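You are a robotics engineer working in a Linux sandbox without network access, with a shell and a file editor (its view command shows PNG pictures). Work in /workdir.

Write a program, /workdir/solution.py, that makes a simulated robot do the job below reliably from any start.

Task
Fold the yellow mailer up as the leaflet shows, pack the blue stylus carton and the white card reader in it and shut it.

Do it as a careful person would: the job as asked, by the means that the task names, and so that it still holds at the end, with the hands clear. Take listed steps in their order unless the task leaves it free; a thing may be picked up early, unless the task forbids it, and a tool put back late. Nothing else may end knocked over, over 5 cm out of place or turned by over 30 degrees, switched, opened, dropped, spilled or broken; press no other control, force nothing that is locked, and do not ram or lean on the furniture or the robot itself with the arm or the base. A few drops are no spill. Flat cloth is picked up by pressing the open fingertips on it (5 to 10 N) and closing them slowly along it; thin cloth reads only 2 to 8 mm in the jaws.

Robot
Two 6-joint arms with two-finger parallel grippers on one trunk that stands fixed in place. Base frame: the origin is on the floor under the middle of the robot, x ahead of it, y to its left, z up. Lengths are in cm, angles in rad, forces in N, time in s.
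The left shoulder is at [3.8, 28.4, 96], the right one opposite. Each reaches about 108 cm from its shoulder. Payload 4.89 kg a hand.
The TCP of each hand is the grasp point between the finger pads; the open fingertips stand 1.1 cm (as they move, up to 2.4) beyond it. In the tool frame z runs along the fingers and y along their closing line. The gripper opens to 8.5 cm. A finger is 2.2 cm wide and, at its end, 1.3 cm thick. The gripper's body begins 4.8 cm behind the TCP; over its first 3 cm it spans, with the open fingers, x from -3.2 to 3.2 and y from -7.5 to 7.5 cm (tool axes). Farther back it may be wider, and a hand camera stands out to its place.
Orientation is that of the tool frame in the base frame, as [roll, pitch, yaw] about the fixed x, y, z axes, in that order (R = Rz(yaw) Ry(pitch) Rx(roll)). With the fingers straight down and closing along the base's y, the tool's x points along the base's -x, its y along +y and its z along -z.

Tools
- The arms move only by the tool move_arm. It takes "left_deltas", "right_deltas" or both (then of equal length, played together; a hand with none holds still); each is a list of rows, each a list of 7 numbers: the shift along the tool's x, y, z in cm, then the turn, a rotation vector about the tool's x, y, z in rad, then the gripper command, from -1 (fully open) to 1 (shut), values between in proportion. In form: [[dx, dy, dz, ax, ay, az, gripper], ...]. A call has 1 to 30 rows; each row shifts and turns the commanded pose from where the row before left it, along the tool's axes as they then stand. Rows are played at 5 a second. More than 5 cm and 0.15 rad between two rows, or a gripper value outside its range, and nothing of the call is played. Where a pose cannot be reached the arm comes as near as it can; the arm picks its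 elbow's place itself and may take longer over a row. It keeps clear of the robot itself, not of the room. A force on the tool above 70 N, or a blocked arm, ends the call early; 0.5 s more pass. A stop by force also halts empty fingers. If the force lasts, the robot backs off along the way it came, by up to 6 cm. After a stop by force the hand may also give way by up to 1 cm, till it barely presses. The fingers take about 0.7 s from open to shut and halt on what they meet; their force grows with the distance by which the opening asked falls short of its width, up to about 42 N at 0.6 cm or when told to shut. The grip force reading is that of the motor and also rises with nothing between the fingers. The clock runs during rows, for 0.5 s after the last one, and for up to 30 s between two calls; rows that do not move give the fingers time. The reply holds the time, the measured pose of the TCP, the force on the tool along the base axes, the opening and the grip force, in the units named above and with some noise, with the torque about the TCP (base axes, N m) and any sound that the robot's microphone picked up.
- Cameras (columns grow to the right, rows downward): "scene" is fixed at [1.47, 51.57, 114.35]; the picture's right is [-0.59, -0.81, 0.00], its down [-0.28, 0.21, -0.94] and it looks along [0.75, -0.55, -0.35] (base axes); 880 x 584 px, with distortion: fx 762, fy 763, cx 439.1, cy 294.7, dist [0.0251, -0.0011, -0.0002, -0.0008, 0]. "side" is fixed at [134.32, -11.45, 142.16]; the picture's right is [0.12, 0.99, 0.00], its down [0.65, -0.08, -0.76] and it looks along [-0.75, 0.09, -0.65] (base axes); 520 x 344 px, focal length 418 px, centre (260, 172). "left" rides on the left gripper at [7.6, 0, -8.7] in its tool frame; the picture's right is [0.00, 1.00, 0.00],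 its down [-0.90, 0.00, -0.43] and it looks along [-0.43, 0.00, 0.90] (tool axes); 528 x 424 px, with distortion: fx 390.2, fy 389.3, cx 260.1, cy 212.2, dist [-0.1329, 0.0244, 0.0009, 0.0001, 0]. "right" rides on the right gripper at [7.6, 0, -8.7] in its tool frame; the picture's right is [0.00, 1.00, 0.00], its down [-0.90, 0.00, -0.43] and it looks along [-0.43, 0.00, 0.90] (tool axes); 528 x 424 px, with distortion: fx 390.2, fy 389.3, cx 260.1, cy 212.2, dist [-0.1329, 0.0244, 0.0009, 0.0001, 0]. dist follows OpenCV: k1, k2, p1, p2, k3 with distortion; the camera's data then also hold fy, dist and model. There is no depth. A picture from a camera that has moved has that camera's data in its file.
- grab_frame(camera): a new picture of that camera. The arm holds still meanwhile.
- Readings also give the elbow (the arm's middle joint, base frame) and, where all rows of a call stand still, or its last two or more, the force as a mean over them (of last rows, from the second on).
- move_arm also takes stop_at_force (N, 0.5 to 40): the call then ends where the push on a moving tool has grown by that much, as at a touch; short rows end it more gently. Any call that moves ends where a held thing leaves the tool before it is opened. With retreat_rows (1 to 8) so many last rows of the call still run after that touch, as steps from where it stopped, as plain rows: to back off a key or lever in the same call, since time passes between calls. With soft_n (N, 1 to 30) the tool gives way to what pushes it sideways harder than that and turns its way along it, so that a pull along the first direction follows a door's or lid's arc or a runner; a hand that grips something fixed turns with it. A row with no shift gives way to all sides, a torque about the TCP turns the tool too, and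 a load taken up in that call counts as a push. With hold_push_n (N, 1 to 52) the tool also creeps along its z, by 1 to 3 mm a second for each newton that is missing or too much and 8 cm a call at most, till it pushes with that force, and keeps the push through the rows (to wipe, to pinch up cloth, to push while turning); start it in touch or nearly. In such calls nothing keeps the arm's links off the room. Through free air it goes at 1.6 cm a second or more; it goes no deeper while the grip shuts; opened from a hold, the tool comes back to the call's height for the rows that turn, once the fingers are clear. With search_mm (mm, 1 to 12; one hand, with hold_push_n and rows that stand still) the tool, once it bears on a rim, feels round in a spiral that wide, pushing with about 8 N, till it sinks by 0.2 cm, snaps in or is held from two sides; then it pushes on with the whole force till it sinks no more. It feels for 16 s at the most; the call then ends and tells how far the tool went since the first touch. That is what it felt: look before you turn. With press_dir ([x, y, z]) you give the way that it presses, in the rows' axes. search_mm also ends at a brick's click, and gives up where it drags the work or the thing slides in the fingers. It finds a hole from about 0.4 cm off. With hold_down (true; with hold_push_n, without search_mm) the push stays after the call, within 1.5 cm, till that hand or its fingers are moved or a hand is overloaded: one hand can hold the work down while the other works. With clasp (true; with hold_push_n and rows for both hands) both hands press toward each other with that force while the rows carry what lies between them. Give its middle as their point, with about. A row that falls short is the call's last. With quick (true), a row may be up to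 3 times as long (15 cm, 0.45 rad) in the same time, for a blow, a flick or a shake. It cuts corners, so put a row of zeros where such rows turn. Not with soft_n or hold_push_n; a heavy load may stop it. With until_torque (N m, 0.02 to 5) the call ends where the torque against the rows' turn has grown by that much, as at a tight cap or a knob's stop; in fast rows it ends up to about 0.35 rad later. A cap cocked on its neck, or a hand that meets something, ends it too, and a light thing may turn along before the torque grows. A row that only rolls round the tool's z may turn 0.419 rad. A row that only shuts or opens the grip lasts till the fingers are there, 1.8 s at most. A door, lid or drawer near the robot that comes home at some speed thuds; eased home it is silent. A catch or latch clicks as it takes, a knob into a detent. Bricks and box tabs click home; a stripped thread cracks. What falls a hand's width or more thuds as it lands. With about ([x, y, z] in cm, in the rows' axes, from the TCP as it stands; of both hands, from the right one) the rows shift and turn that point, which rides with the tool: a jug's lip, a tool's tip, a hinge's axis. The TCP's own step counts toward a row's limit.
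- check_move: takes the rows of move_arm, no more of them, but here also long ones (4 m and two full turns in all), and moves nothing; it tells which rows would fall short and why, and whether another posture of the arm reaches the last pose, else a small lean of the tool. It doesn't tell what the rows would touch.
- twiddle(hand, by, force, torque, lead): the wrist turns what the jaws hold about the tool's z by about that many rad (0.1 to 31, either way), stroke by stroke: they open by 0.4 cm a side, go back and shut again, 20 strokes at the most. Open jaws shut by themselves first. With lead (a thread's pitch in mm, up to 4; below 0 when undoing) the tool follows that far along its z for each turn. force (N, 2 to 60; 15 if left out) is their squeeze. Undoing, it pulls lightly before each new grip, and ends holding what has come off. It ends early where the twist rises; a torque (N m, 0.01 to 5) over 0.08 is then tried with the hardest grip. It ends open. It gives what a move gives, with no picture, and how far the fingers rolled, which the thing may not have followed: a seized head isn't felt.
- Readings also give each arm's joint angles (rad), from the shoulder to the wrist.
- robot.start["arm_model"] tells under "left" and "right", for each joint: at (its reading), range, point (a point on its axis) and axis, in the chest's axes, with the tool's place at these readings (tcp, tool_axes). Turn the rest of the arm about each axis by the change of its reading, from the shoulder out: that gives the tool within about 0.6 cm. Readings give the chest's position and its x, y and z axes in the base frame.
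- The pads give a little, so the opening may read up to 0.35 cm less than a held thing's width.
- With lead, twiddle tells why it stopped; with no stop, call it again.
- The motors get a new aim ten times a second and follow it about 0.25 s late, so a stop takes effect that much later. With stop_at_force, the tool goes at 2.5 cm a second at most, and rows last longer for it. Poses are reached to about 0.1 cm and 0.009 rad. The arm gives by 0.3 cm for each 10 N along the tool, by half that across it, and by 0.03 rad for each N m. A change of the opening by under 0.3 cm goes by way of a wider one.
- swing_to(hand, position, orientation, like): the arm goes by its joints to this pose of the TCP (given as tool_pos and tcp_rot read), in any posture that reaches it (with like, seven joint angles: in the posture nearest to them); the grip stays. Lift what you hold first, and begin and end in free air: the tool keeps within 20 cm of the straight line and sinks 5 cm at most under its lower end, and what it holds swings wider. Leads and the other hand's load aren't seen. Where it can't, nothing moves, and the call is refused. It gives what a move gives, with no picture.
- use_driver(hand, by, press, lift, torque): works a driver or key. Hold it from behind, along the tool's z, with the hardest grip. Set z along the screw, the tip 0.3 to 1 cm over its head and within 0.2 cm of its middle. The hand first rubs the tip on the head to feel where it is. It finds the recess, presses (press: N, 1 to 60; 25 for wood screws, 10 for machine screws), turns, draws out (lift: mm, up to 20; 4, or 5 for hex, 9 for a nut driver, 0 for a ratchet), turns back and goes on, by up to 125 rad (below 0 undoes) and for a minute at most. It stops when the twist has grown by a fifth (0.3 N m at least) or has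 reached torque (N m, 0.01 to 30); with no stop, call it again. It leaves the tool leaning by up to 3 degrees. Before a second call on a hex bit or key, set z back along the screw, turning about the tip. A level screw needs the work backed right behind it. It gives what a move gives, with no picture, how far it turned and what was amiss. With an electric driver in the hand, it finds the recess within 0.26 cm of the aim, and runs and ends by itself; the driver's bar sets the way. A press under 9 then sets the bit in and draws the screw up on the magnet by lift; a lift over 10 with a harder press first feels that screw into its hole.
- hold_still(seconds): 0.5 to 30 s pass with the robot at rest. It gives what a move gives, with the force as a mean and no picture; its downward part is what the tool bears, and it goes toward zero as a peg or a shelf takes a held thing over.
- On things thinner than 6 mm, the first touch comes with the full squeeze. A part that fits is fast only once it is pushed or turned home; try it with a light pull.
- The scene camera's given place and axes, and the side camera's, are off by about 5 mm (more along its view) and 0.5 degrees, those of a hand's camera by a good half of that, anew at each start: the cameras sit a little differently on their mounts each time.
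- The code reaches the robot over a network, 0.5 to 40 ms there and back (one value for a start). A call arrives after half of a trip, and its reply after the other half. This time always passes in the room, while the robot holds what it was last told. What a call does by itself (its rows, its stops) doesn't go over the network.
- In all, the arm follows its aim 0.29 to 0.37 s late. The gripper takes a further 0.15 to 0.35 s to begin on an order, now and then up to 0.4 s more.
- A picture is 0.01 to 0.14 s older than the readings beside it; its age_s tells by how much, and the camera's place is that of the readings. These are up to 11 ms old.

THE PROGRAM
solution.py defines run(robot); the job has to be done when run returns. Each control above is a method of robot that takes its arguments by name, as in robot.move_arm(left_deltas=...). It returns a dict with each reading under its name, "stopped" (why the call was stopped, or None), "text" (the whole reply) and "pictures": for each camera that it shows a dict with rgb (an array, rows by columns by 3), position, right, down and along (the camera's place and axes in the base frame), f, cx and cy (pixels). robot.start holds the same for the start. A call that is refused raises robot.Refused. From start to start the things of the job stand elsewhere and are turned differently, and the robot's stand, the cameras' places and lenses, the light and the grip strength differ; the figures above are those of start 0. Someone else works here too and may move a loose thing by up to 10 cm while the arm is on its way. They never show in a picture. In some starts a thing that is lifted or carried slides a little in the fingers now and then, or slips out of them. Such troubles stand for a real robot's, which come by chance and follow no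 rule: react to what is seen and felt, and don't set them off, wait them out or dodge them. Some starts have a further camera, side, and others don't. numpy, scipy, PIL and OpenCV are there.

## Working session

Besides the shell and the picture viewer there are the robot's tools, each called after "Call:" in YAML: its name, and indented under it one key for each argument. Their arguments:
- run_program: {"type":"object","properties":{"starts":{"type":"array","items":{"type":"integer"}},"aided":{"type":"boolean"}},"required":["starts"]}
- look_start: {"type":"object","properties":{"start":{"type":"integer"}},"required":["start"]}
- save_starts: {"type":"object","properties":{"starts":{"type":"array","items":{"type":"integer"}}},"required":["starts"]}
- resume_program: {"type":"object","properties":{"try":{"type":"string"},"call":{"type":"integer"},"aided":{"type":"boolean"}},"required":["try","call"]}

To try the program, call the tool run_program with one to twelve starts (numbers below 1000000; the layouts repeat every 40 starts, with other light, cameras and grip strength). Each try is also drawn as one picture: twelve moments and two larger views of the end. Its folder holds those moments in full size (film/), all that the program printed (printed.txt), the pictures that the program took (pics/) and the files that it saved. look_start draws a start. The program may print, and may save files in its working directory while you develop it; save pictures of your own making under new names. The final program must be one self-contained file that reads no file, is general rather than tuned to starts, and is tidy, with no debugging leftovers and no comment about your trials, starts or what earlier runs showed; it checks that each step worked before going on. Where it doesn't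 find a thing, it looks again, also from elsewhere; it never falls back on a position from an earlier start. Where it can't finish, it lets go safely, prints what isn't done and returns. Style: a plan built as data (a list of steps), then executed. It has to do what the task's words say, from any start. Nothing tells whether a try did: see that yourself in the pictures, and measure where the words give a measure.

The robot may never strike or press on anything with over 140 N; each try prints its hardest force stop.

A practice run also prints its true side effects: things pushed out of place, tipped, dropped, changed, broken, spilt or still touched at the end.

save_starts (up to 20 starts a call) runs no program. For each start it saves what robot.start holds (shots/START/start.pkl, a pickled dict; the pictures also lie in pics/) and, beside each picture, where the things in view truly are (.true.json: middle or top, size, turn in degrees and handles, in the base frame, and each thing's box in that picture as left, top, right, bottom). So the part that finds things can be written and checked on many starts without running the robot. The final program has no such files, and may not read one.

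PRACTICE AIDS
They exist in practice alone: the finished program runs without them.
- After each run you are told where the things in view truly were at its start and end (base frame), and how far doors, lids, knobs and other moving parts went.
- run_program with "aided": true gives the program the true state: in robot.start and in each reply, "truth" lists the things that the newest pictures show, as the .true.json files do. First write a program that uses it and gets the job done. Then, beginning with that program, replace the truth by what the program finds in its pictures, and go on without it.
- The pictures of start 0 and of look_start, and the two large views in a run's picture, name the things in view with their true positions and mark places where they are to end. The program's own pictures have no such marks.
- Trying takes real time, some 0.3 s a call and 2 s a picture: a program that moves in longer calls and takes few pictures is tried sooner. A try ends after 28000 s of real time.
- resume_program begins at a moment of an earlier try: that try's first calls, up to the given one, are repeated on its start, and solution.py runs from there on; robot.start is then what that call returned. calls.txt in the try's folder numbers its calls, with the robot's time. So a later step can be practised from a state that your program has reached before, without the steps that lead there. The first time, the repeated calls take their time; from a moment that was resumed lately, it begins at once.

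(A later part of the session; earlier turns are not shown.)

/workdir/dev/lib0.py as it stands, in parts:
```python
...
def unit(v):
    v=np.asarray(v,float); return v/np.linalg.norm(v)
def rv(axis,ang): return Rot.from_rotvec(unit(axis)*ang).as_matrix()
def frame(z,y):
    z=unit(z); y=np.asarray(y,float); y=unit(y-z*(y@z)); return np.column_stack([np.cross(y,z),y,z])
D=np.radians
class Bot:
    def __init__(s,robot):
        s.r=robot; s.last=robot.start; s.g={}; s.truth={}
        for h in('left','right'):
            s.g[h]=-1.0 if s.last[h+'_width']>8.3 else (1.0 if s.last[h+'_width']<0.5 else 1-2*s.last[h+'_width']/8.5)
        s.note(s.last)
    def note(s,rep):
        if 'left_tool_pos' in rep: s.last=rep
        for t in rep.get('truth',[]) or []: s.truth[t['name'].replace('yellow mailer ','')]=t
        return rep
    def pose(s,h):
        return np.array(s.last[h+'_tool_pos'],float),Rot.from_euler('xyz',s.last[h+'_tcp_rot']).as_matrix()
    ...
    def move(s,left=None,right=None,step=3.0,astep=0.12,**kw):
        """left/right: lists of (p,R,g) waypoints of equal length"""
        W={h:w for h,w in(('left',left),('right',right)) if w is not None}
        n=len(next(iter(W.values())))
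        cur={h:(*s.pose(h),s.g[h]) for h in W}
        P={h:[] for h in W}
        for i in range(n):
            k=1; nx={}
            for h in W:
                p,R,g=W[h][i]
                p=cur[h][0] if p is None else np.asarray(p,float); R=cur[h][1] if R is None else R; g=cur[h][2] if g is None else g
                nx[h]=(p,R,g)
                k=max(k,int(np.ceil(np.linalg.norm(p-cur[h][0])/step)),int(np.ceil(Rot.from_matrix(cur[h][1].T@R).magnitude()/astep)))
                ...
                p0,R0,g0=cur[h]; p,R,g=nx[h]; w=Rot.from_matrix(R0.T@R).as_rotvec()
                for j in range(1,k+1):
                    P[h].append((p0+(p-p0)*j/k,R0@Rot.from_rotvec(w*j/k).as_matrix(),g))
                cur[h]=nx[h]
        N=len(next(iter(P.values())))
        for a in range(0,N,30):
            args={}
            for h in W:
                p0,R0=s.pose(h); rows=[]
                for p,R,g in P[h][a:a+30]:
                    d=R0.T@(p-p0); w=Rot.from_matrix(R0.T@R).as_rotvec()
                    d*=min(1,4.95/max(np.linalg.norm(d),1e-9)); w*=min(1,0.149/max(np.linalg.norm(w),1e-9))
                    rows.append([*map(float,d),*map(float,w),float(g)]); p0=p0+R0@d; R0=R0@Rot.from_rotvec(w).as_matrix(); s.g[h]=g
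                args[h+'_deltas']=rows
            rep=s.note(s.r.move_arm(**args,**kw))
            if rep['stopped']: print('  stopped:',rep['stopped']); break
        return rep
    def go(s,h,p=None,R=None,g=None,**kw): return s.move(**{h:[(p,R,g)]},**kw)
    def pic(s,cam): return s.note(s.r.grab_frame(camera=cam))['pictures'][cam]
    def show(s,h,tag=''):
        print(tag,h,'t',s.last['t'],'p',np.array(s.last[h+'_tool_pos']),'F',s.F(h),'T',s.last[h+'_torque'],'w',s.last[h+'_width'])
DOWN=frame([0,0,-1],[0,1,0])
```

View /workdir/pics/a.png

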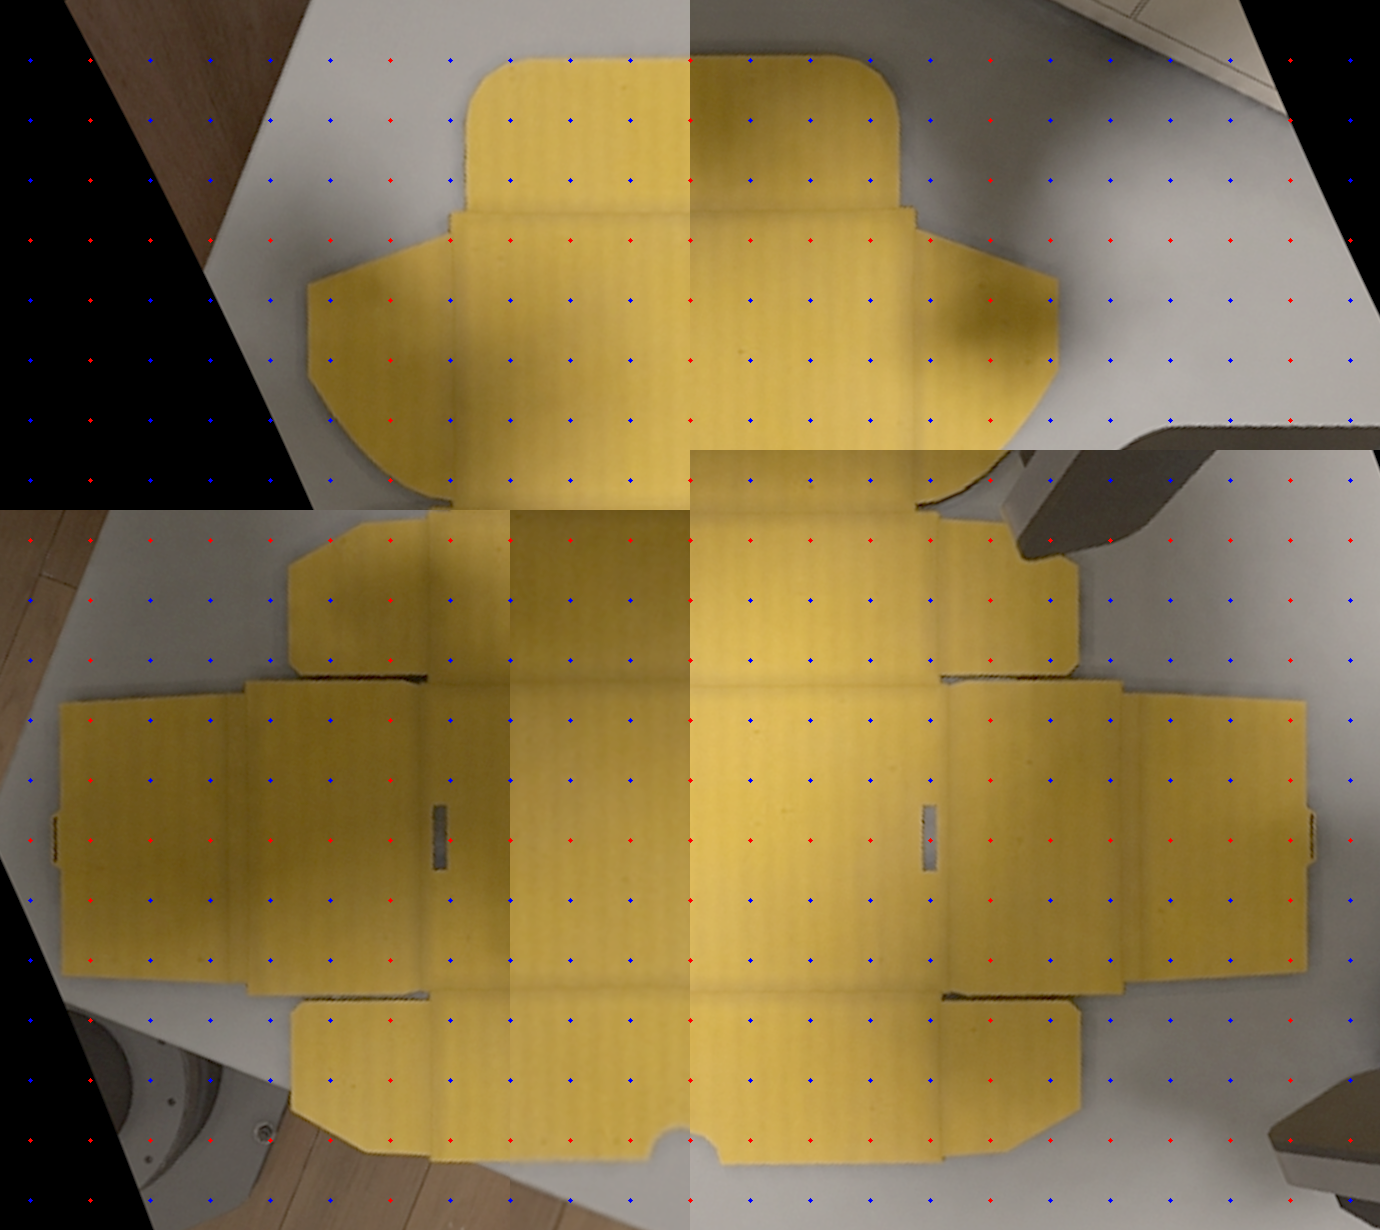

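View /workdir/pics/b.png

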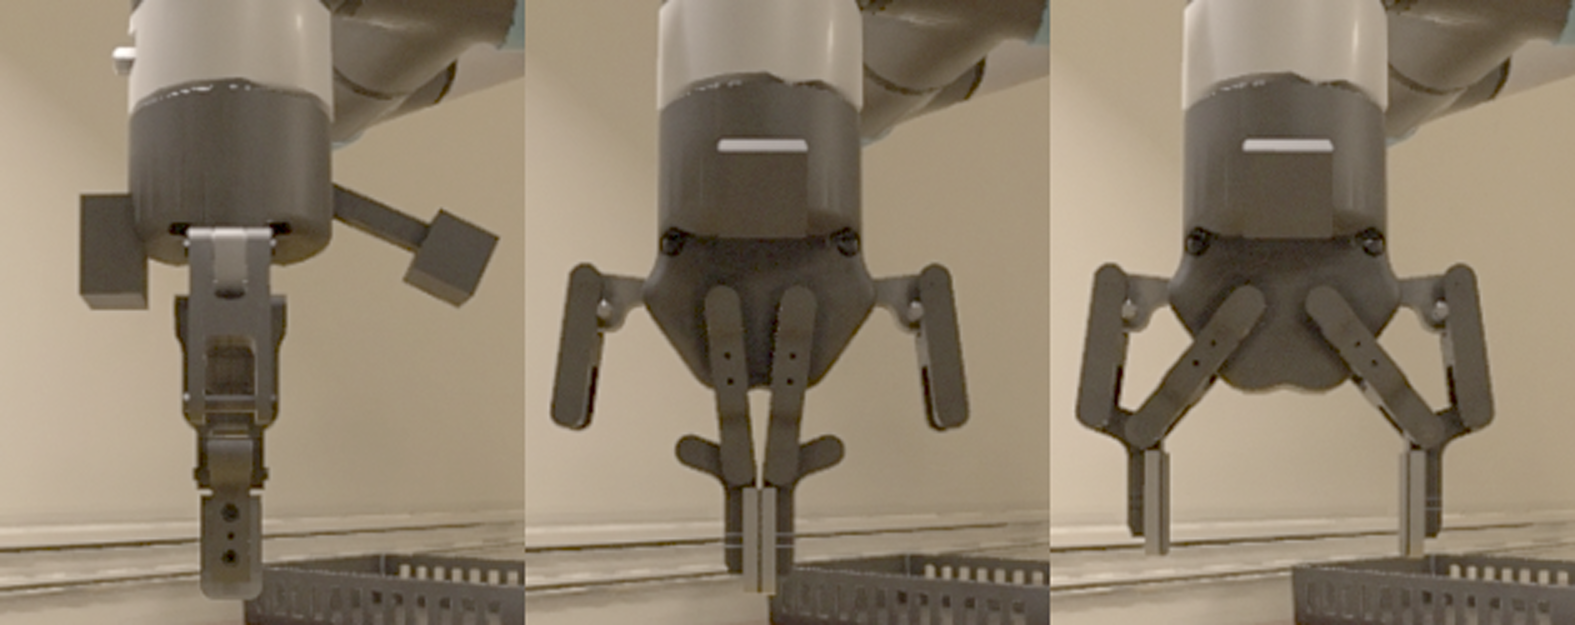

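```bash
cd /workdir; cat >> dev/lib0.py <<'E'
Z=np.array([0,0,1.])
class Mailer:
    def __init__(s,b):
        t=b.truth['yellow mailer']; a=D(t['yaw'])
        s.o=np.array([*t['centre'][:2],74.0]); s.R=rv(Z,a)
    def p(s,*q): return s.o+s.R@np.array(q,float).ravel()
    def d(s,*q): return s.R@np.array(q,float).ravel()
    def loc(s,p): return s.R.T@(np.array(p)-s.o)
def ang(b,tag=''):
    print(tag,{k.replace('left ','L').replace('right ','R'):t['now'] for k,t in b.truth.items() if 'now' in t and abs(t['now'])>0.4},b.truth['yellow mailer']['centre'],b.truth['yellow mailer']['yaw'],b.truth['yellow mailer']['tilt'])
E
cat > dev/e2.py <<'E'
def run(robot):
    b=Bot(robot); m=Mailer(b)
    b.go('left',m.p(-3,0,15),DOWN,1,step=4.5); b.show('left'); print(m.p(-3,0,15))
    for i in range(3):
        b.note(robot.move_arm(left_deltas=[[0,0,0,0,0,0,1]])); b.show('left')
    b.note(robot.hold_still(seconds=1)); b.show('left')
    Rl=frame(m.d(0.5,0,-1),m.d(0,1,0))
    b.go('left',m.p(-3,0,4),DOWN); b.show('left')
    b.go('left',m.p(-3,0,1),stop_at_force=3,step=0.2); b.show('left','touch')
    b.note(robot.hold_still(seconds=1)); b.show('left')
    for i in range(4):
        b.note(robot.move_arm(left_deltas=[[0,0,0.1,0,0,0,1]]+[[0,0,0,0,0,0,1]]*3)); b.show('left')
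    for i in range(3):
        b.note(robot.move_arm(left_deltas=[[0,0,0,0,0,0,1]]*3)); b.show('left','zero')
    b.go('left',m.p(-3,0,4),DOWN,-1); b.show('left')
    b.go('left',m.p(-3,0,0),stop_at_force=3,step=0.2); b.show('left','touch open')
    b.note(robot.hold_still(seconds=1)); b.show('left')
    rep=b.note(robot.move_arm(left_deltas=[[0,0,0,0,0,0,-1]]*5,hold_push_n=15,hold_down=True)); b.show('left','hold'); print(rep['text'][-300:],rep['stopped'])
    b.note(robot.hold_still(seconds=1)); b.show('left')
    ang(b)
E
cat dev/lib0.py dev/e2.py > solution.py
```

```text
(no output)
```

Call:
run_program:
  starts: [17]
  aided: true

```text
start 17: the program ran to its end; ended at 30 s after 20 calls; force stops 0; side effects: mailer is still touched; picture: runs/004_start17/film.png
truly, at the start (base frame, cm): yellow mailer middle [69.0, 7.1, 74.1], turned -96.0 degrees; blue stylus carton middle [84.9, -17.3, 74.8], turned 129.0 degrees; yellow mailer inside top [69.4, 7.0, 74.3], turned -96.0 degrees; white card reader middle [102.9, -6.2, 74.8], turned -56.0 degrees; yellow mailer left front ear middle [62.2, 18.5, 74.1], turned to -0.0 degrees (shut 90.0, open 0.0); yellow mailer left wall top middle [70.5, 22.0, 74.1], turned to -0.0 degrees (shut 90.0, open 0.0); yellow mailer left inner wall middle [70.8, 25.1, 74.1], turned to -0.0 degrees (shut 90.0, open 0.0); yellow mailer left outer wall middle [70.2, 18.8, 74.1], turned to -0.0 degrees (shut 90.0, open 0.0); yellow mailer front wall middle [61.0, 7.9, 74.1], turned to 0.0 degrees (shut 90.0, open 0.0); yellow mailer left back ear middle [77.9, 17.0, 74.1], turned to 0.0 degrees (shut 90.0, open 0.0); magnifying glass middle [66.5, -56.6, 82.9], turned -131.0 degrees; yellow mailer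 right inner wall middle [67.2, -11.0, 74.1], turned to -0.0 degrees (shut 90.0, open 0.0); yellow mailer right front ear middle [60.1, -2.8, 74.1], turned to -0.0 degrees (shut 90.0, open 0.0); yellow mailer right wall top middle [67.5, -7.8, 74.1], turned to -0.0 degrees (shut 90.0, open 0.0); yellow mailer back wall middle [77.0, 6.3, 74.1], turned to -0.0 degrees (shut 90.0, open 0.0); yellow mailer right outer wall middle [67.8, -4.6, 74.1], turned to -0.0 degrees (shut 90.0, open 0.0)
truly, at the end (base frame, cm): yellow mailer middle [69.0, 7.1, 74.1], turned -96.0 degrees; blue stylus carton middle [84.9, -17.3, 74.8], turned 129.0 degrees; yellow mailer inside top [69.4, 7.0, 74.3], turned -96.0 degrees; white card reader middle [102.9, -6.2, 74.8], turned -56.0 degrees; yellow mailer front wall middle [61.0, 7.9, 74.1], turned to 0.0 degrees (shut 90.0, open 0.0); yellow mailer back wall middle [77.0, 6.3, 74.1], turned to 0.0 degrees (shut 90.0, open 0.0); yellow mailer left outer wall middle [70.2, 18.8, 74.1], turned to 0.0 degrees (shut 90.0, open 0.0); yellow mailer left front ear middle [62.2, 18.5, 74.2], turned to 0.0 degrees (shut 90.0, open 0.0); yellow mailer left back ear middle [77.9, 17.0, 74.1], turned to 0.0 degrees (shut 90.0, open 0.0); yellow mailer left wall top middle [70.5, 22.0, 74.2], turned to -0.0 degrees (shut 90.0, open 0.0); yellow mailer right outer wall middle [67.8, -4.6, 74.1], turned to 0.0 degrees (shut 90.0, open 0.0); yellow mailer left inner wall middle [70.8, 25.1, 74.2], turned to -0.0 degrees (shut 90.0, open 0.0); yellow mailer right front ear middle [60.1, -2.8, 74.2], turned to 0.0 degrees (shut 90.0, open 0.0); yellow mailer right back ear middle [75.8, -4.4, 74.2], turned to 0.0 degrees (shut 90.0, open 0.0);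 yellow mailer lid middle [84.9, 5.5, 74.2], turned to -0.0 degrees (shut 90.0, open 0.0); yellow mailer left lid wing middle [85.9, 15.2, 74.2], turned to 0.0 degrees (shut 90.0, open 0.0)
truly, parts that move: yellow mailer left front ear turns from 90 (shut) to 0 (open) degrees: -0 at the start, -0 to -0 on the way, 0 at the end; yellow mailer left wall top turns from 90 (shut) to 0 (open) degrees: -0 at the start, -0 to -0 on the way, -0 at the end; yellow mailer left inner wall turns from 90 (shut) to 0 (open) degrees: -0 at the start, -0 to -0 on the way, -0 at the end; yellow mailer left outer wall turns from 90 (shut) to 0 (open) degrees: -0 at the start, -0 to -0 on the way, 0 at the end; yellow mailer front wall turns from 90 (shut) to 0 (open) degrees: 0 at the start, 0 to 0 on the way, 0 at the end; yellow mailer left back ear turns from 90 (shut) to 0 (open) degrees: 0 at the start, 0 to 0 on the way, 0 at the end; yellow mailer right inner wall turns from 90 (shut) to 0 (open) degrees: -0 at the start, -0 to -0 on the way, -0 at the end; yellow mailer right front ear turns from 90 (shut) to 0 (open) degrees: -0 at the start, -0 to -0 on the way, 0 at the end
 left t 1.9 p [69.21 10.16 88.97] F [ 0.2  0.1 -0.6] T [0.03, -0.03, 0.0] w 0.02
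[69.31 10.08 89.  ]
 left t 2.8 p [69.21 10.17 88.95] F [ 0.1 -0.2  0.4] T [0.01, 0.0, 0.01] w 0.02
 left t 3.6 p [69.21 10.18 88.96] F [0.  0.7 0.8] T [0.02, 0.02, 0.01] w 0.02
 left t 4.5 p [69.21 10.18 88.96] F [-0.3  0.5 -0.7] T [0.04, 0.04, -0.02] w 0.02
 left t 6.0 p [69.21 10.18 88.95] F [ 0.5  0.1 -0.5] T [0.02, -0.03, 0.03] w 0.02
 left t 7.4 p [69.47 10.08 77.98] F [ 0.  -0.7  0.3] T [-0.03, 0.0, -0.02] w 0.02
  stopped: stopped in row 9 (left hand): the force on the tool changed by as much as was asked; the commanded pose now lies on the row's line, as far along as the tool got
touch left t 9.7 p [69.4  10.09 76.69] F [ 0.3 -0.1  1.3] T [-0.04, -0.01, 0.02] w 0.02
 left t 11.2 p [69.4  10.09 76.7 ] F [0.6 0.2 1.2] T [-0.01, -0.05, 0.0] w 0.02
 left t 12.6 p [69.4  10.09 76.69] F [-0.2  0.2  3.5] T [-0.01, -0.01, -0.05] w 0.02
 left t 14.1 p [69.4  10.09 76.68] F [0.2 0.5 5.2] T [0.0, -0.01, -0.01] w 0.02
 left t 15.5 p [69.4  10.09 76.68] F [-1.   0.2  6.7] T [0.02, 0.03, -0.01] w 0.02
 left t 17.0 p [69.4  10.08 76.67] F [-2.   1.3  8.4] T [0.02, 0.07, 0.02] w 0.02
zero left t 18.2 p [69.4  10.08 76.67] F [-2.6  0.5  8.8] T [0.01, 0.06, -0.02] w 0.02
zero left t 19.4 p [69.41 10.08 76.67] F [-2.   0.9  8.9] T [0.02, 0.01, 0.01] w 0.02
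zero left t 20.7 p [69.41 10.08 76.67] F [-2.   0.7  8. ] T [0.03, 0.11, -0.01] w 0.02
 left t 22.2 p [69.25 10.11 77.57] F [-0.9  0.3  0.5] T [-0.02, -0.01, 0.01] w 8.48
  stopped: stopped in row 14 (left hand): the force on the tool changed by as much as was asked; the commanded pose now lies on the row's line, as far along as the tool got
touch open left t 25.6 p [69.27 10.07 75.41] F [-0.1  0.2 -0.5] T [0.01, 0.04, -0.03] w 8.48
 left t 27.1 p [69.27 10.08 75.41] F [ 0.9 -0.1  0.2] T [-0.02, -0.01, -0.01] w 8.48
hold left t 28.7 p [69.29 10.05 75.32] F [-4.2  0.1 15. ] T [0.11, 0.08, 0.04] w 8.59
ight_gripper_force: 0.1
right_joint angles: [-0.031, 0.084, 0.0, 1.792, 1.876, 1.571, -0.031]
right_elbow: [9.7, -41.37, 138.55]
left joints allow a turn about the tool's z of: [3.316, -2.793]
chest position: [-0.05, 0.02, 95.99]
chest axes: [[1.0, 0.0, 0.0004], [0.0, 1.0, 0.0], [-0.0004, 0.0, 1.0]] None
 left t 30.2 p [69.3  10.05 75.32] F [-3.9  0.4 14.4] T [0.08, 0.1, 0.02] w 8.59
 {} [69.0, 7.1, 74.1] -96.0 0
```

```bash
cd /workdir; python3 - <<'E'
s=open('dev/lib0.py').read()
s=s.replace("        s.note(s.last)\n","        s.note(s.last); s.cmd={h:s.pose(h) for h in s.g}\n")
s=s.replace("cur={h:(*s.pose(h),s.g[h]) for h in W}","cur={h:(*s.cmd[h],s.g[h]) for h in W}")
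s=s.replace("p0,R0=s.pose(h); rows=[]","p0,R0=s.cmd[h]; rows=[]")
s=s.replace("                args[h+'_deltas']=rows\n","                args[h+'_deltas']=rows; s.cmd[h]=(p0,R0)\n")
s=s.replace("            if rep['stopped']: print('  stopped:',rep['stopped']); break\n","""            if rep['stopped'] or 'hold_push_n' in kw or 'soft_n' in kw:
                for h in W: s.cmd[h]=s.pose(h)
            if rep['stopped']:
                if 'as much as was asked' not in rep['stopped']: print('  stopped:',rep['stopped'][:200])
                break
            for h in W:
                e=s.pose(h)[0]-s.cmd[h][0]
                if np.linalg.norm(e)>0.8: print('  lag',h,e,[l for l in rep['text'].split('\\n') if ':' not in l or 'short' in l or 'note' in l])
""")
s+='''
def tipz(g): return 2.41 if g>0.9 else 1.13
def seeall(b,cam='scene'): b.pic(cam)
'''
open('dev/lib0.py','w').write(s)
E
cat > dev/e3.py <<'E'
def run(robot):
    b=Bot(robot); m=Mailer(b)
    Rl=frame(m.d(0.6,-0.2,-1),m.d(0,1,0))
    if Rl[:,0]@m.d(-1,0,0)<0: Rl=Rl@rv(Z,np.pi)
    Rr=frame(-Z,m.d(1,0,0))
    if Rr[:,0]@m.d(0,-1,0)<0: Rr=Rr@rv(Z,np.pi)
    tl=lambda *q: m.p(*q)-Rl[:,2]*2.41
    tr=lambda *q: m.p(*q)-Rr[:,2]*2.41
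    b.move(left=[(tl(-5,2.5,8),Rl,1)],right=[(tr(5.5,-13,8),Rr,1)])
    b.move(left=[(tl(-5,2.5,1.5),Rl,1)],right=[(tr(5.5,-13,1),Rr,1)])
    b.go('left',tl(-5,2.5,-0.5),stop_at_force=3,step=0.2); b.show('left')
    b.move(left=[(None,None,None)]*4,hold_push_n=20,hold_down=True); b.show('left')
    b.go('right',tr(5.5,-13,-1),stop_at_force=2,step=0.2); b.show('right')
    z0=m.loc(b.pose('right')[0])[2]-2.41; print('table',z0)
    b.go('right',tr(5.5,-12.4,z0+0.06))
    b.go('right',tr(5.5,-10,z0+0.06),stop_at_force=2,step=0.1); b.show('right')
    v0=m.loc(b.pose('right')[0])[1]; print('edge',v0+1.1)
    L=5.65
    def arc(a,pre): return (tr(5.5,v0+L-(L-pre)*np.cos(D(a)),z0+0.06+(L-pre)*np.sin(D(a))),None,None)
    for a in (0,5,10,20,30,40):
        b.move(right=[arc(a,0.12)]*4,step=0.3); b.show('right',a); b.pic('scene'); ang(b)
    b.go('right',b.cmd['right'][0]+m.d(0,-3,0)); b.pic('scene'); ang(b)
    b.note(robot.hold_still(seconds=5)); b.pic('scene'); ang(b)
E
cat dev/lib0.py dev/e3.py > solution.py
```

```text
(no output)
```

Call:
run_program:
  starts: [17]
  aided: true

```text
start 17: the program ran to its end; ended at 30 s after 23 calls; force stops 0; side effects: mailer is still touched; picture: runs/005_start17/film.png
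truly, at the start (base frame, cm): yellow mailer middle [69.0, 7.1, 74.1], turned -96.0 degrees; blue stylus carton middle [84.9, -17.3, 74.8], turned 129.0 degrees; yellow mailer inside top [69.4, 7.0, 74.3], turned -96.0 degrees; white card reader middle [102.9, -6.2, 74.8], turned -56.0 degrees; yellow mailer left front ear middle [62.2, 18.5, 74.1], turned to -0.0 degrees (shut 90.0, open 0.0); yellow mailer left wall top middle [70.5, 22.0, 74.1], turned to -0.0 degrees (shut 90.0, open 0.0); yellow mailer left inner wall middle [70.8, 25.1, 74.1], turned to -0.0 degrees (shut 90.0, open 0.0); yellow mailer left outer wall middle [70.2, 18.8, 74.1], turned to -0.0 degrees (shut 90.0, open 0.0); yellow mailer front wall middle [61.0, 7.9, 74.1], turned to 0.0 degrees (shut 90.0, open 0.0); yellow mailer left back ear middle [77.9, 17.0, 74.1], turned to 0.0 degrees (shut 90.0, open 0.0); magnifying glass middle [66.5, -56.6, 82.9], turned -131.0 degrees; yellow mailer right inner wall middle [67.2, -11.0, 74.1], turned to -0.0 degrees (shut 90.0, open 0.0); yellow mailer right front ear middle [60.1, -2.8, 74.1], turned to -0.0 degrees (shut 90.0, open 0.0); yellow mailer right wall top middle [67.5, -7.8, 74.1], turned to -0.0 degrees (shut 90.0, open 0.0); yellow mailer back wall middle [77.0, 6.3, 74.1], turned to -0.0 degrees (shut 90.0, open 0.0); yellow mailer right outer wall middle [67.8, -4.6, 74.1], turned to -0.0 degrees (shut 90.0, open 0.0)
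truly, at the end (base frame, cm): yellow mailer middle [69.1, 6.7, 74.1], turned -95.0 degrees; blue stylus carton middle [84.9, -17.3, 74.8], turned 129.0 degrees; yellow mailer inside top [69.5, 6.6, 74.3], turned -95.0 degrees; white card reader middle [102.9, -6.2, 74.8], turned -56.0 degrees; yellow mailer left outer wall middle [70.2, 18.4, 74.2], turned to 0.1 degrees (shut 90.0, open 0.0); yellow mailer left back ear middle [77.9, 16.6, 74.2], turned to 0.1 degrees (shut 90.0, open 0.0); yellow mailer back wall middle [77.1, 5.9, 74.1], turned to 0.0 degrees (shut 90.0, open 0.0); yellow mailer front wall middle [61.1, 7.4, 74.2], turned to 0.9 degrees (shut 90.0, open 0.0); yellow mailer left wall top middle [70.5, 21.6, 74.2], turned to -0.0 degrees (shut 90.0, open 0.0); yellow mailer right front ear middle [60.2, -3.3, 74.2], turned to -0.0 degrees (shut 90.0, open 0.0); yellow mailer left front ear middle [62.2, 18.1, 74.2], turned to 0.0 degrees (shut 90.0, open 0.0); yellow mailer left inner wall middle [70.8, 24.7, 74.2], turned to -0.0 degrees (shut 90.0, open 0.0); yellow mailer left lid wing middle [85.9, 15.0, 74.2], turned to 0.0 degrees (shut 90.0, open 0.0); yellow mailer lid middle [85.0, 5.2, 74.2], turned to -0.0 degrees (shut 90.0, open 0.0); yellow mailer right outer wall middle [68.0, -5.0, 74.2], turned to 0.2 degrees (shut 90.0, open 0.0); yellow mailer right back ear middle [76.0, -4.7, 74.2], turned to 0.2 degrees (shut 90.0, open 0.0)
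truly, parts that move: yellow mailer left front ear turns from 90 (shut) to 0 (open) degrees: -0 at the start, -0 to -0 on the way, 0 at the end; yellow mailer left wall top turns from 90 (shut) to 0 (open) degrees: -0 at the start, -0 to -0 on the way, -0 at the end; yellow mailer left inner wall turns from 90 (shut) to 0 (open) degrees: -0 at the start, -0 to -0 on the way, -0 at the end; yellow mailer left outer wall turns from 90 (shut) to 0 (open) degrees: -0 at the start, -0 to 0.1 on the way, 0.1 at the end; yellow mailer front wall turns from 90 (shut) to 0 (open) degrees: 0 at the start, 0 to 2.7 on the way, 0.9 at the end; yellow mailer left back ear turns from 90 (shut) to 0 (open) degrees: 0 at the start, 0 to 0.1 on the way, 0.1 at the end; yellow mailer right inner wall turns from 90 (shut) to 0 (open) degrees: -0 at the start, -0 to -0 on the way, -0 at the end; yellow mailer right front ear turns from 90 (shut) to 0 (open) degrees: -0 at the start, -0 to -0 on the way, -0 at the end
 left t 6.8 p [72.52 13.04 76.95] F [-0.5  0.   1.6] T [-0.04, -0.03, 0.0] w 0.02
 left t 8.2 p [72.52 12.8  76.84] F [ 1.   7.6 17.3] T [0.13, 0.01, -0.03] w 0.02
 right t 10.2 p [55.44  3.04 76.4 ] F [-0.4  0.7  0.2] T [0.0, 0.03, -0.04] w 0.02
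table -0.009999999999994458
 right t 12.9 p [56.52  2.82 76.43] F [0.1 1.  0.2] T [-0.01, -0.01, -0.01] w 0.02
edge -10.864251431410493
0 right t 14.4 p [56.56  2.82 76.46] F [-3.3 -0.4  1.1] T [-0.05, 0.06, 0.01] w 0.02
 {} [69.0, 6.8, 74.1] -96.0 0
5 right t 16.1 p [56.65  2.81 76.9 ] F [-2.6 -0.7 -1.4] T [-0.01, 0.11, 0.0] w 0.02
 {'front wall': 2.7} [69.1, 6.7, 74.1] -95.0 0
10 right t 17.8 p [56.71  2.88 77.49] F [-0.3 -0.9 -0.4] T [-0.02, -0.01, 0.03] w 0.02
 {'front wall': 0.9} [69.1, 6.7, 74.1] -95.0 0
20 right t 19.8 p [56.95  2.9  78.35] F [ 0.1 -0.4 -0.3] T [-0.03, 0.0, -0.02] w 0.02
 {'front wall': 0.9} [69.1, 6.7, 74.1] -95.0 0
30 right t 21.9 p [57.4   2.87 79.24] F [-0.7 -0.1  0.8] T [-0.01, 0.01, 0.0] w 0.02
 {'front wall': 0.9} [69.1, 6.7, 74.1] -95.0 0
40 right t 24.0 p [57.93  2.7  80.03] F [ 0.6 -0.1 -0.4] T [-0.05, 0.0, 0.04] w 0.02
 {'front wall': 0.9} [69.1, 6.7, 74.1] -95.0 0
 {'front wall': 0.9} [69.1, 6.7, 74.1] -95.0 0
 {'front wall': 0.9} [69.1, 6.7, 74.1] -95.0 0
```

```bash
cd /workdir; cat > dev/e3.py <<'E'
def run(robot):
    b=Bot(robot); m=Mailer(b)
    Rl=frame(m.d(0.6,-0.2,-1),m.d(0,1,0))
    if Rl[:,0]@m.d(-1,0,0)<0: Rl=Rl@rv(Z,np.pi)
    Rr=frame(-Z,m.d(1,0,0))
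    if Rr[:,0]@m.d(0,-1,0)<0: Rr=Rr@rv(Z,np.pi)
    tl=lambda *q: m.p(*q)-Rl[:,2]*2.41
    tr=lambda *q: m.p(*q)-Rr[:,2]*2.41
    b.move(left=[(tl(-5,2.5,8),Rl,1)],right=[(tr(5.5,-13,8),Rr,1)])
    b.move(left=[(tl(-5,2.5,1.5),Rl,1)],right=[(tr(5.5,-13,1),Rr,1)])
    b.go('left',tl(-5,2.5,-0.5),stop_at_force=3,step=0.2); b.show('left')
    b.move(left=[(None,None,None)]*4,hold_push_n=35,hold_down=True,press_dir=list(Rl.T@-Z)); b.show('left')
    z0=0
    b.go('right',tr(5.5,-12.4,z0+0.06))
    b.go('right',tr(5.5,-10,z0+0.06),stop_at_force=2,step=0.1); b.show('right')
    v0=m.loc(b.pose('right')[0])[1]; print('edge',v0+1.1)
    L=5.65
    def arc(a,pre): return (tr(5.5,v0+L-(L-pre)*np.cos(D(a)),z0+0.06+(L-pre)*np.sin(D(a))),None,None)
    for a in (0,5,10,20,30,40):
        b.move(right=[arc(a,0.35)]*4,step=0.3); b.show('right',a); b.pic('scene'); ang(b)
    b.go('right',b.cmd['right'][0]+m.d(0,-3,0)); b.pic('scene'); ang(b)
    b.note(robot.hold_still(seconds=5)); b.pic('scene'); ang(b)
E
cat dev/lib0.py dev/e3.py > solution.py
```

```text
(no output)
```

Call:
run_program:
  starts: [17]
  aided: true

```text
start 17: the program ran to its end; ended at 30 s after 22 calls; force stops 0; side effects: mailer is still touched; picture: runs/006_start17/film.png
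truly, at the start (base frame, cm): yellow mailer middle [69.0, 7.1, 74.1], turned -96.0 degrees; blue stylus carton middle [84.9, -17.3, 74.8], turned 129.0 degrees; yellow mailer inside top [69.4, 7.0, 74.3], turned -96.0 degrees; white card reader middle [102.9, -6.2, 74.8], turned -56.0 degrees; yellow mailer left front ear middle [62.2, 18.5, 74.1], turned to -0.0 degrees (shut 90.0, open 0.0); yellow mailer left wall top middle [70.5, 22.0, 74.1], turned to -0.0 degrees (shut 90.0, open 0.0); yellow mailer left inner wall middle [70.8, 25.1, 74.1], turned to -0.0 degrees (shut 90.0, open 0.0); yellow mailer left outer wall middle [70.2, 18.8, 74.1], turned to -0.0 degrees (shut 90.0, open 0.0); yellow mailer front wall middle [61.0, 7.9, 74.1], turned to 0.0 degrees (shut 90.0, open 0.0); yellow mailer left back ear middle [77.9, 17.0, 74.1], turned to 0.0 degrees (shut 90.0, open 0.0); magnifying glass middle [66.5, -56.6, 82.9], turned -131.0 degrees; yellow mailer right inner wall middle [67.2, -11.0, 74.1], turned to -0.0 degrees (shut 90.0, open 0.0); yellow mailer right front ear middle [60.1, -2.8, 74.1], turned to -0.0 degrees (shut 90.0, open 0.0); yellow mailer right wall top middle [67.5, -7.8, 74.1], turned to -0.0 degrees (shut 90.0, open 0.0); yellow mailer back wall middle [77.0, 6.3, 74.1], turned to -0.0 degrees (shut 90.0, open 0.0); yellow mailer right outer wall middle [67.8, -4.6, 74.1], turned to -0.0 degrees (shut 90.0, open 0.0)
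truly, at the end (base frame, cm): yellow mailer middle [69.3, 7.0, 74.1], turned -95.0 degrees; blue stylus carton middle [84.9, -17.3, 74.8], turned 129.0 degrees; yellow mailer inside top [69.7, 6.9, 74.3], turned -95.0 degrees; white card reader middle [102.9, -6.2, 74.8], turned -56.0 degrees; yellow mailer left outer wall middle [70.3, 18.7, 74.2], turned to 0.1 degrees (shut 90.0, open 0.0); yellow mailer left back ear middle [78.1, 17.0, 74.2], turned to 0.1 degrees (shut 90.0, open 0.0); yellow mailer back wall middle [77.3, 6.3, 74.1], turned to 0.1 degrees (shut 90.0, open 0.0); yellow mailer left wall top middle [70.6, 21.9, 74.2], turned to -0.0 degrees (shut 90.0, open 0.0); yellow mailer front wall middle [61.3, 7.7, 74.2], turned to 0.3 degrees (shut 90.0, open 0.0); yellow mailer right front ear middle [60.5, -3.0, 74.2], turned to 0.0 degrees (shut 90.0, open 0.0); yellow mailer left front ear middle [62.3, 18.4, 74.2], turned to 0.0 degrees (shut 90.0, open 0.0); yellow mailer left inner wall middle [70.9, 25.0, 74.2], turned to -0.0 degrees (shut 90.0, open 0.0); yellow mailer left lid wing middle [86.1, 15.4, 74.2], turned to 0.0 degrees (shut 90.0, open 0.0); yellow mailer lid middle [85.2, 5.6, 74.2], turned to -0.0 degrees (shut 90.0, open 0.0); yellow mailer right outer wall middle [68.3, -4.7, 74.2], turned to -0.0 degrees (shut 90.0, open 0.0); yellow mailer right wall top middle [68.0, -7.9, 74.2], turned to -0.0 degrees (shut 90.0, open 0.0)
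truly, parts that move: yellow mailer left front ear turns from 90 (shut) to 0 (open) degrees: -0 at the start, -0 to -0 on the way, 0 at the end; yellow mailer left wall top turns from 90 (shut) to 0 (open) degrees: -0 at the start, -0 to -0 on the way, -0 at the end; yellow mailer left inner wall turns from 90 (shut) to 0 (open) degrees: -0 at the start, -0 to -0 on the way, -0 at the end; yellow mailer left outer wall turns from 90 (shut) to 0 (open) degrees: -0 at the start, -0 to 0.1 on the way, 0.1 at the end; yellow mailer front wall turns from 90 (shut) to 0 (open) degrees: 0 at the start, 0 to 6.1 on the way, 0.3 at the end; yellow mailer left back ear turns from 90 (shut) to 0 (open) degrees: 0 at the start, 0 to 0.1 on the way, 0.1 at the end; yellow mailer right inner wall turns from 90 (shut) to 0 (open) degrees: -0 at the start, -0 to -0 on the way, -0 at the end; yellow mailer right front ear turns from 90 (shut) to 0 (open) degrees: -0 at the start, -0 to -0 on the way, 0 at the end
 left t 6.8 p [72.5  13.04 76.96] F [-0.4  0.   1.4] T [-0.04, -0.03, 0.0] w 0.02
 left t 8.2 p [72.53 13.03 76.81] F [-10.5   3.2  35.4] T [-0.04, 0.36, -0.07] w 0.02
 right t 11.8 p [56.56  2.85 76.46] F [-1.1  1.   1.2] T [-0.01, 0.03, 0.0] w 0.02
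edge -10.827606409493793
0 right t 13.5 p [56.7   2.79 76.44] F [-5.9 -1.9 -0.2] T [-0.02, 0.18, -0.01] w 0.02
 {} [69.2, 7.0, 74.1] -95.0 0
5 right t 15.1 p [56.77  2.82 76.79] F [-3.6 -0.9 -0.8] T [-0.04, 0.06, 0.01] w 0.02
 {'front wall': 2.8} [69.2, 7.0, 74.1] -95.0 0
10 right t 16.8 p [56.89  2.84 77.27] F [-2.9  0.8 -2.5] T [-0.03, 0.07, -0.01] w 0.02
 {'front wall': 6.1} [69.3, 7.0, 74.1] -95.0 0
20 right t 18.9 p [57.24  2.82 78.25] F [ 0.1 -0.9  0.1] T [0.0, 0.02, -0.03] w 0.02
 {} [69.3, 7.0, 74.1] -95.0 0
30 right t 21.0 p [57.6   2.82 79.09] F [ 1.1  0.4 -0.7] T [-0.02, 0.0, -0.01] w 0.02
 {} [69.3, 7.0, 74.1] -95.0 0
40 right t 23.1 p [58.12  2.78 79.85] F [-0.4 -0.5  0.6] T [0.0, 0.02, -0.05] w 0.02
 {} [69.3, 7.0, 74.1] -95.0 0
 {} [69.3, 7.0, 74.1] -95.0 0
 {} [69.3, 7.0, 74.1] -95.0 0
```

```bash
cd /workdir; cat > dev/e3.py <<'E'
def run(robot):
    b=Bot(robot); m=Mailer(b)
    Rl=frame(m.d(0.0,-0.35,-1),m.d(1,0,0))
    if Rl[:,0]@m.d(0,1,0)<0: Rl=Rl@rv(Z,np.pi)
    Rr=frame(m.d(0,0.15,-1),m.d(1,0,0))
    if Rr[:,0]@m.d(0,-1,0)<0: Rr=Rr@rv(Z,np.pi)
    tl=lambda *q: m.p(*q)-Rl[:,2]*1.13
    tr=lambda *q: m.p(*q)-Rr[:,2]*2.41
    b.go('left',tl(0,3,12),Rl,-1)
    b.move(left=[(tl(0,3,8),Rl,-1)],right=[(tr(2.5,-13,8),Rr,1)])
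    b.move(left=[(tl(0,3,1.5),Rl,-1)],right=[(tr(2.5,-13,1),Rr,1)])
    b.go('left',tl(0,3,-0.5),stop_at_force=3,step=0.2); b.show('left')
    b.move(left=[(None,None,None)]*4,hold_push_n=35,hold_down=True,press_dir=list(Rl.T@-Z)); b.show('left')
    z0=0.17
    b.go('right',tr(2.5,-12.4,z0+0.06))
    b.go('right',tr(2.5,-10,z0+0.06),stop_at_force=2,step=0.1); b.show('right')
    v0=m.loc(b.pose('right')[0]+Rr[:,2]*2.41)[1]; print('edge',v0+1.1)
    L=5.65
    def arc(a,pre): return (tr(2.5,v0+L-(L-pre)*np.cos(D(a)),z0+0.06+(L-pre)*np.sin(D(a))),None,None)
    for a in (0,5,10,20,30,40):
        b.move(right=[arc(a,0.6)]*4,step=0.3); b.show('right',a); b.pic('scene'); ang(b)
    b.go('right',b.cmd['right'][0]+m.d(0,-3,0)); b.pic('scene'); ang(b)
    b.note(robot.hold_still(seconds=5)); b.pic('scene'); ang(b)
E
cat dev/lib0.py dev/e3.py > solution.py
```

```text
(no output)
```

Call:
run_program:
  starts: [17]
  aided: true

```text
start 17: the program ran to its end; ended at 39 s after 23 calls; force stops 0; side effects: mailer is still touched; picture: runs/007_start17/film.png
truly, at the start (base frame, cm): yellow mailer middle [69.0, 7.1, 74.1], turned -96.0 degrees; blue stylus carton middle [84.9, -17.3, 74.8], turned 129.0 degrees; yellow mailer inside top [69.4, 7.0, 74.3], turned -96.0 degrees; white card reader middle [102.9, -6.2, 74.8], turned -56.0 degrees; yellow mailer left front ear middle [62.2, 18.5, 74.1], turned to -0.0 degrees (shut 90.0, open 0.0); yellow mailer left wall top middle [70.5, 22.0, 74.1], turned to -0.0 degrees (shut 90.0, open 0.0); yellow mailer left inner wall middle [70.8, 25.1, 74.1], turned to -0.0 degrees (shut 90.0, open 0.0); yellow mailer left outer wall middle [70.2, 18.8, 74.1], turned to -0.0 degrees (shut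 90.0, open 0.0); yellow mailer front wall middle [61.0, 7.9, 74.1], turned to 0.0 degrees (shut 90.0, open 0.0); yellow mailer left back ear middle [77.9, 17.0, 74.1], turned to 0.0 degrees (shut 90.0, open 0.0); magnifying glass middle [66.5, -56.6, 82.9], turned -131.0 degrees; yellow mailer right inner wall middle [67.2, -11.0, 74.1], turned to -0.0 degrees (shut 90.0, open 0.0); yellow mailer right front ear middle [60.1, -2.8, 74.1], turned to -0.0 degrees (shut 90.0, open 0.0); yellow mailer right wall top middle [67.5, -7.8, 74.1], turned to -0.0 degrees (shut 90.0, open 0.0); yellow mailer back wall middle [77.0, 6.3, 74.1], turned to -0.0 degrees (shut 90.0, open 0.0); yellow mailer right outer wall middle [67.8, -4.6, 74.1], turned to -0.0 degrees (shut 90.0, open 0.0)
truly, at the end (base frame, cm): yellow mailer middle [69.2, 6.8, 74.1], turned -96.0 degrees; blue stylus carton middle [84.9, -17.3, 74.8], turned 129.0 degrees; yellow mailer inside top [69.6, 6.7, 74.3], turned -96.0 degrees; white card reader middle [102.9, -6.2, 74.8], turned -56.0 degrees; yellow mailer back wall middle [77.3, 6.0, 74.1], turned to 0.1 degrees (shut 90.0, open 0.0); yellow mailer front wall middle [61.2, 7.5, 74.2], turned to -0.0 degrees (shut 90.0, open 0.0); yellow mailer left outer wall middle [70.4, 18.5, 74.2], turned to 0.1 degrees (shut 90.0, open 0.0); yellow mailer left back ear middle [78.1, 16.7, 74.2], turned to 0.1 degrees (shut 90.0, open 0.0); yellow mailer right front ear middle [60.3, -3.2, 74.2], turned to -0.0 degrees (shut 90.0, open 0.0); yellow mailer right outer wall middle [68.1, -4.9, 74.2], turned to 0.1 degrees (shut 90.0, open 0.0); yellow mailer left front ear middle [62.4, 18.2, 74.2], turned to 0.0 degrees (shut 90.0, open 0.0); yellow mailer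 right back ear middle [76.0, -4.7, 74.2], turned to 0.0 degrees (shut 90.0, open 0.0); yellow mailer left wall top middle [70.7, 21.7, 74.2], turned to -0.0 degrees (shut 90.0, open 0.0); yellow mailer lid middle [85.1, 5.2, 74.2], turned to -0.0 degrees (shut 90.0, open 0.0); yellow mailer left lid wing middle [86.1, 15.0, 74.2], turned to 0.0 degrees (shut 90.0, open 0.0); yellow mailer right wall top middle [67.8, -8.1, 74.2], turned to -0.0 degrees (shut 90.0, open 0.0)
truly, parts that move: yellow mailer left front ear turns from 90 (shut) to 0 (open) degrees: -0 at the start, -0 to -0 on the way, 0 at the end; yellow mailer left wall top turns from 90 (shut) to 0 (open) degrees: -0 at the start, -0 to -0 on the way, -0 at the end; yellow mailer left inner wall turns from 90 (shut) to 0 (open) degrees: -0 at the start, -0 to -0 on the way, -0 at the end; yellow mailer left outer wall turns from 90 (shut) to 0 (open) degrees: -0 at the start, -0 to 0.1 on the way, 0.1 at the end; yellow mailer front wall turns from 90 (shut) to 0 (open) degrees: 0 at the start, 0 to 0 on the way, -0 at the end; yellow mailer left back ear turns from 90 (shut) to 0 (open) degrees: 0 at the start, 0 to 0.1 on the way, 0.1 at the end; yellow mailer right inner wall turns from 90 (shut) to 0 (open) degrees: -0 at the start, -0 to -0 on the way, -0 at the end; yellow mailer right front ear turns from 90 (shut) to 0 (open) degrees: -0 at the start, -0 to -0 on the way, -0 at the end
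  lag left [-1.27  1.61  0.92] ['left hand out of reach, approached as far as the arm can: row 25 (row 25: joint 6 at its end (1 is at the shoulder); short by 1.2 cm and 0.14 rad)']
  lag left [-1.43  1.48  0.87] []
  lag left [-1.45  1.12  0.91] []
 left t 12.9 p [70.94  7.89 75.88] F [0.5 0.1 1.2] T [0.05, 0.01, -0.02] w 8.54
 left t 14.4 p [71.09  8.11 75.49] F [-7.2 10.1 31.1] T [0.73, -0.38, 0.22] w 8.68
 right t 21.7 p [58.23  5.82 76.78] F [-0.1 -1.2 -0.3] T [0.01, 0.02, 0.03] w 0.0
edge -9.11970388857182
0 right t 23.4 p [58.63  5.82 76.79] F [-0.1 -0.9  0.1] T [0.01, 0.03, -0.02] w 0.0
 {} [69.2, 6.8, 74.1] -96.0 0
5 right t 25.1 p [58.71  5.85 77.22] F [-0.5  0.2  0.4] T [0.0, 0.0, 0.02] w 0.0
 {} [69.2, 6.8, 74.1] -96.0 0
10 right t 26.7 p [58.75  5.84 77.74] F [ 0.3 -0.3  0.2] T [0.02, 0.01, 0.0] w 0.0
 {} [69.2, 6.8, 74.1] -96.0 0
20 right t 28.6 p [58.97  5.81 78.57] F [0.2 0.1 0.5] T [-0.02, 0.0, 0.02] w 0.0
 {} [69.2, 6.8, 74.1] -96.0 0
30 right t 30.5 p [59.32  5.68 79.35] F [-0.1  0.3 -0.1] T [-0.02, -0.01, 0.01] w 0.0
 {} [69.2, 6.8, 74.1] -96.0 0
40 right t 32.4 p [59.81  5.67 80.01] F [-1.4  0.1  1. ] T [0.01, -0.01, -0.04] w 0.0
 {} [69.2, 6.8, 74.1] -96.0 0
 {} [69.2, 6.8, 74.1] -96.0 0
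 {} [69.2, 6.8, 74.1] -96.0 0
```

```bash
cd /workdir; cat > dev/kin.py <<'E'
def axrot(a,t):
    x,y,z=a; c=np.cos(t); s=np.sin(t); k=1-c
    return np.array([[c+x*x*k,x*y*k-z*s,x*z*k+y*s],[y*x*k+z*s,c+y*y*k,y*z*k-x*s],[z*x*k-y*s,z*y*k+x*s,c+z*z*k]])
class Kin:
    def __init__(s,model,chest=(0,0,96)):
        J=[0,1,3,4,5,6]; s.J=J
        s.at=np.array(model['at'])[J]; s.rng=np.array(model['range'])[J]
        s.pt=np.array(model['point'])[J]+chest; s.ax=np.array([unit(model['axis'][j]) for j in J])
        s.tcp=np.array(model['tcp'])+chest; s.R=Rot.from_matrix(np.array(model['tool_axes']).T).as_matrix()
    def fk(s,q):
        R=np.eye(3); t=np.zeros(3); P=[];A=[]
        for i in range(6):
            P.append(R@s.pt[i]+t); A.append(R@s.ax[i])
            r=axrot(s.ax[i],q[i]-s.at[i]); t=t+R@(s.pt[i]-r@s.pt[i]); R=R@r
        return R@s.tcp+t,R@s.R,np.array(P),np.array(A)
    def ik(s,p,R,q):
        q=np.array(q,float)
        for it in range(40):
            p0,R0,P,A=s.fk(q)
            e=np.r_[(p-p0)/30,Rot.from_matrix(R@R0.T).as_rotvec()]
            if np.linalg.norm(e)<1e-4: return q,True
            Jm=np.vstack([np.cross(A,p0-P).T/30,A.T])
            dq=Jm.T@np.linalg.solve(Jm@Jm.T+1e-4*np.eye(6),e)
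            q+=dq*min(1,0.4/np.abs(dq).max())
        return q,False
E
cat > dev/e3.py <<'E'
def run(robot):
    b=Bot(robot); m=Mailer(b)
    Rl=frame(m.d(0.45,0,-1),m.d(0,1,0))
    if Rl[:,0]@m.d(-1,0,0)<0: Rl=Rl@rv(Z,np.pi)
    Rr=frame(m.d(0,0,-1),m.d(1,0,0))
    if Rr[:,0]@m.d(0,-1,0)<0: Rr=Rr@rv(Z,np.pi)
    tl=lambda *q: m.p(*q)-Rl[:,2]*1.13
    tr=lambda *q: m.p(*q)-Rr[:,2]*2.41
    U=4
    b.go('left',tl(-5,0.5,12),Rl,-1)
    b.move(left=[(tl(-5,.5,8),Rl,-1)],right=[(tr(U,-13,8),Rr,1)])
    b.move(left=[(tl(-5,.5,1.5),Rl,-1)],right=[(tr(U,-13,1),Rr,1)])
    b.go('left',tl(-5,.5,-0.5),stop_at_force=3,step=0.2); b.show('left')
    b.move(left=[(None,None,None)]*4,hold_push_n=35,hold_down=True,press_dir=list(Rl.T@-Z)); b.show('left')
    z0=-0.03
    b.go('right',tr(U,-12.4,z0+0.06))
    b.go('right',tr(U,-10,z0+0.06),stop_at_force=2,step=0.1); b.show('right')
    v0=m.loc(b.pose('right')[0]+Rr[:,2]*2.41)[1]; print('edge',v0+1.1)
    L=5.65
    def arc(a,pre): return (tr(U,v0+L-(L-pre)*np.cos(D(a)),z0+0.06+(L-pre)*np.sin(D(a))),None,None)
    b.pic('scene')
    for a in (0,5,10,20,30,40):
        b.move(right=[arc(a,0.6)]*4,step=0.3); b.show('right',a); ang(b)
    b.go('right',b.cmd['right'][0]+m.d(0,-3,0)); ang(b); b.pic('scene'); ang(b)
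    b.note(robot.hold_still(seconds=5)); b.pic('scene'); ang(b)
E
cat dev/lib0.py dev/e3.py > solution.py
```

```text
(no output)
```

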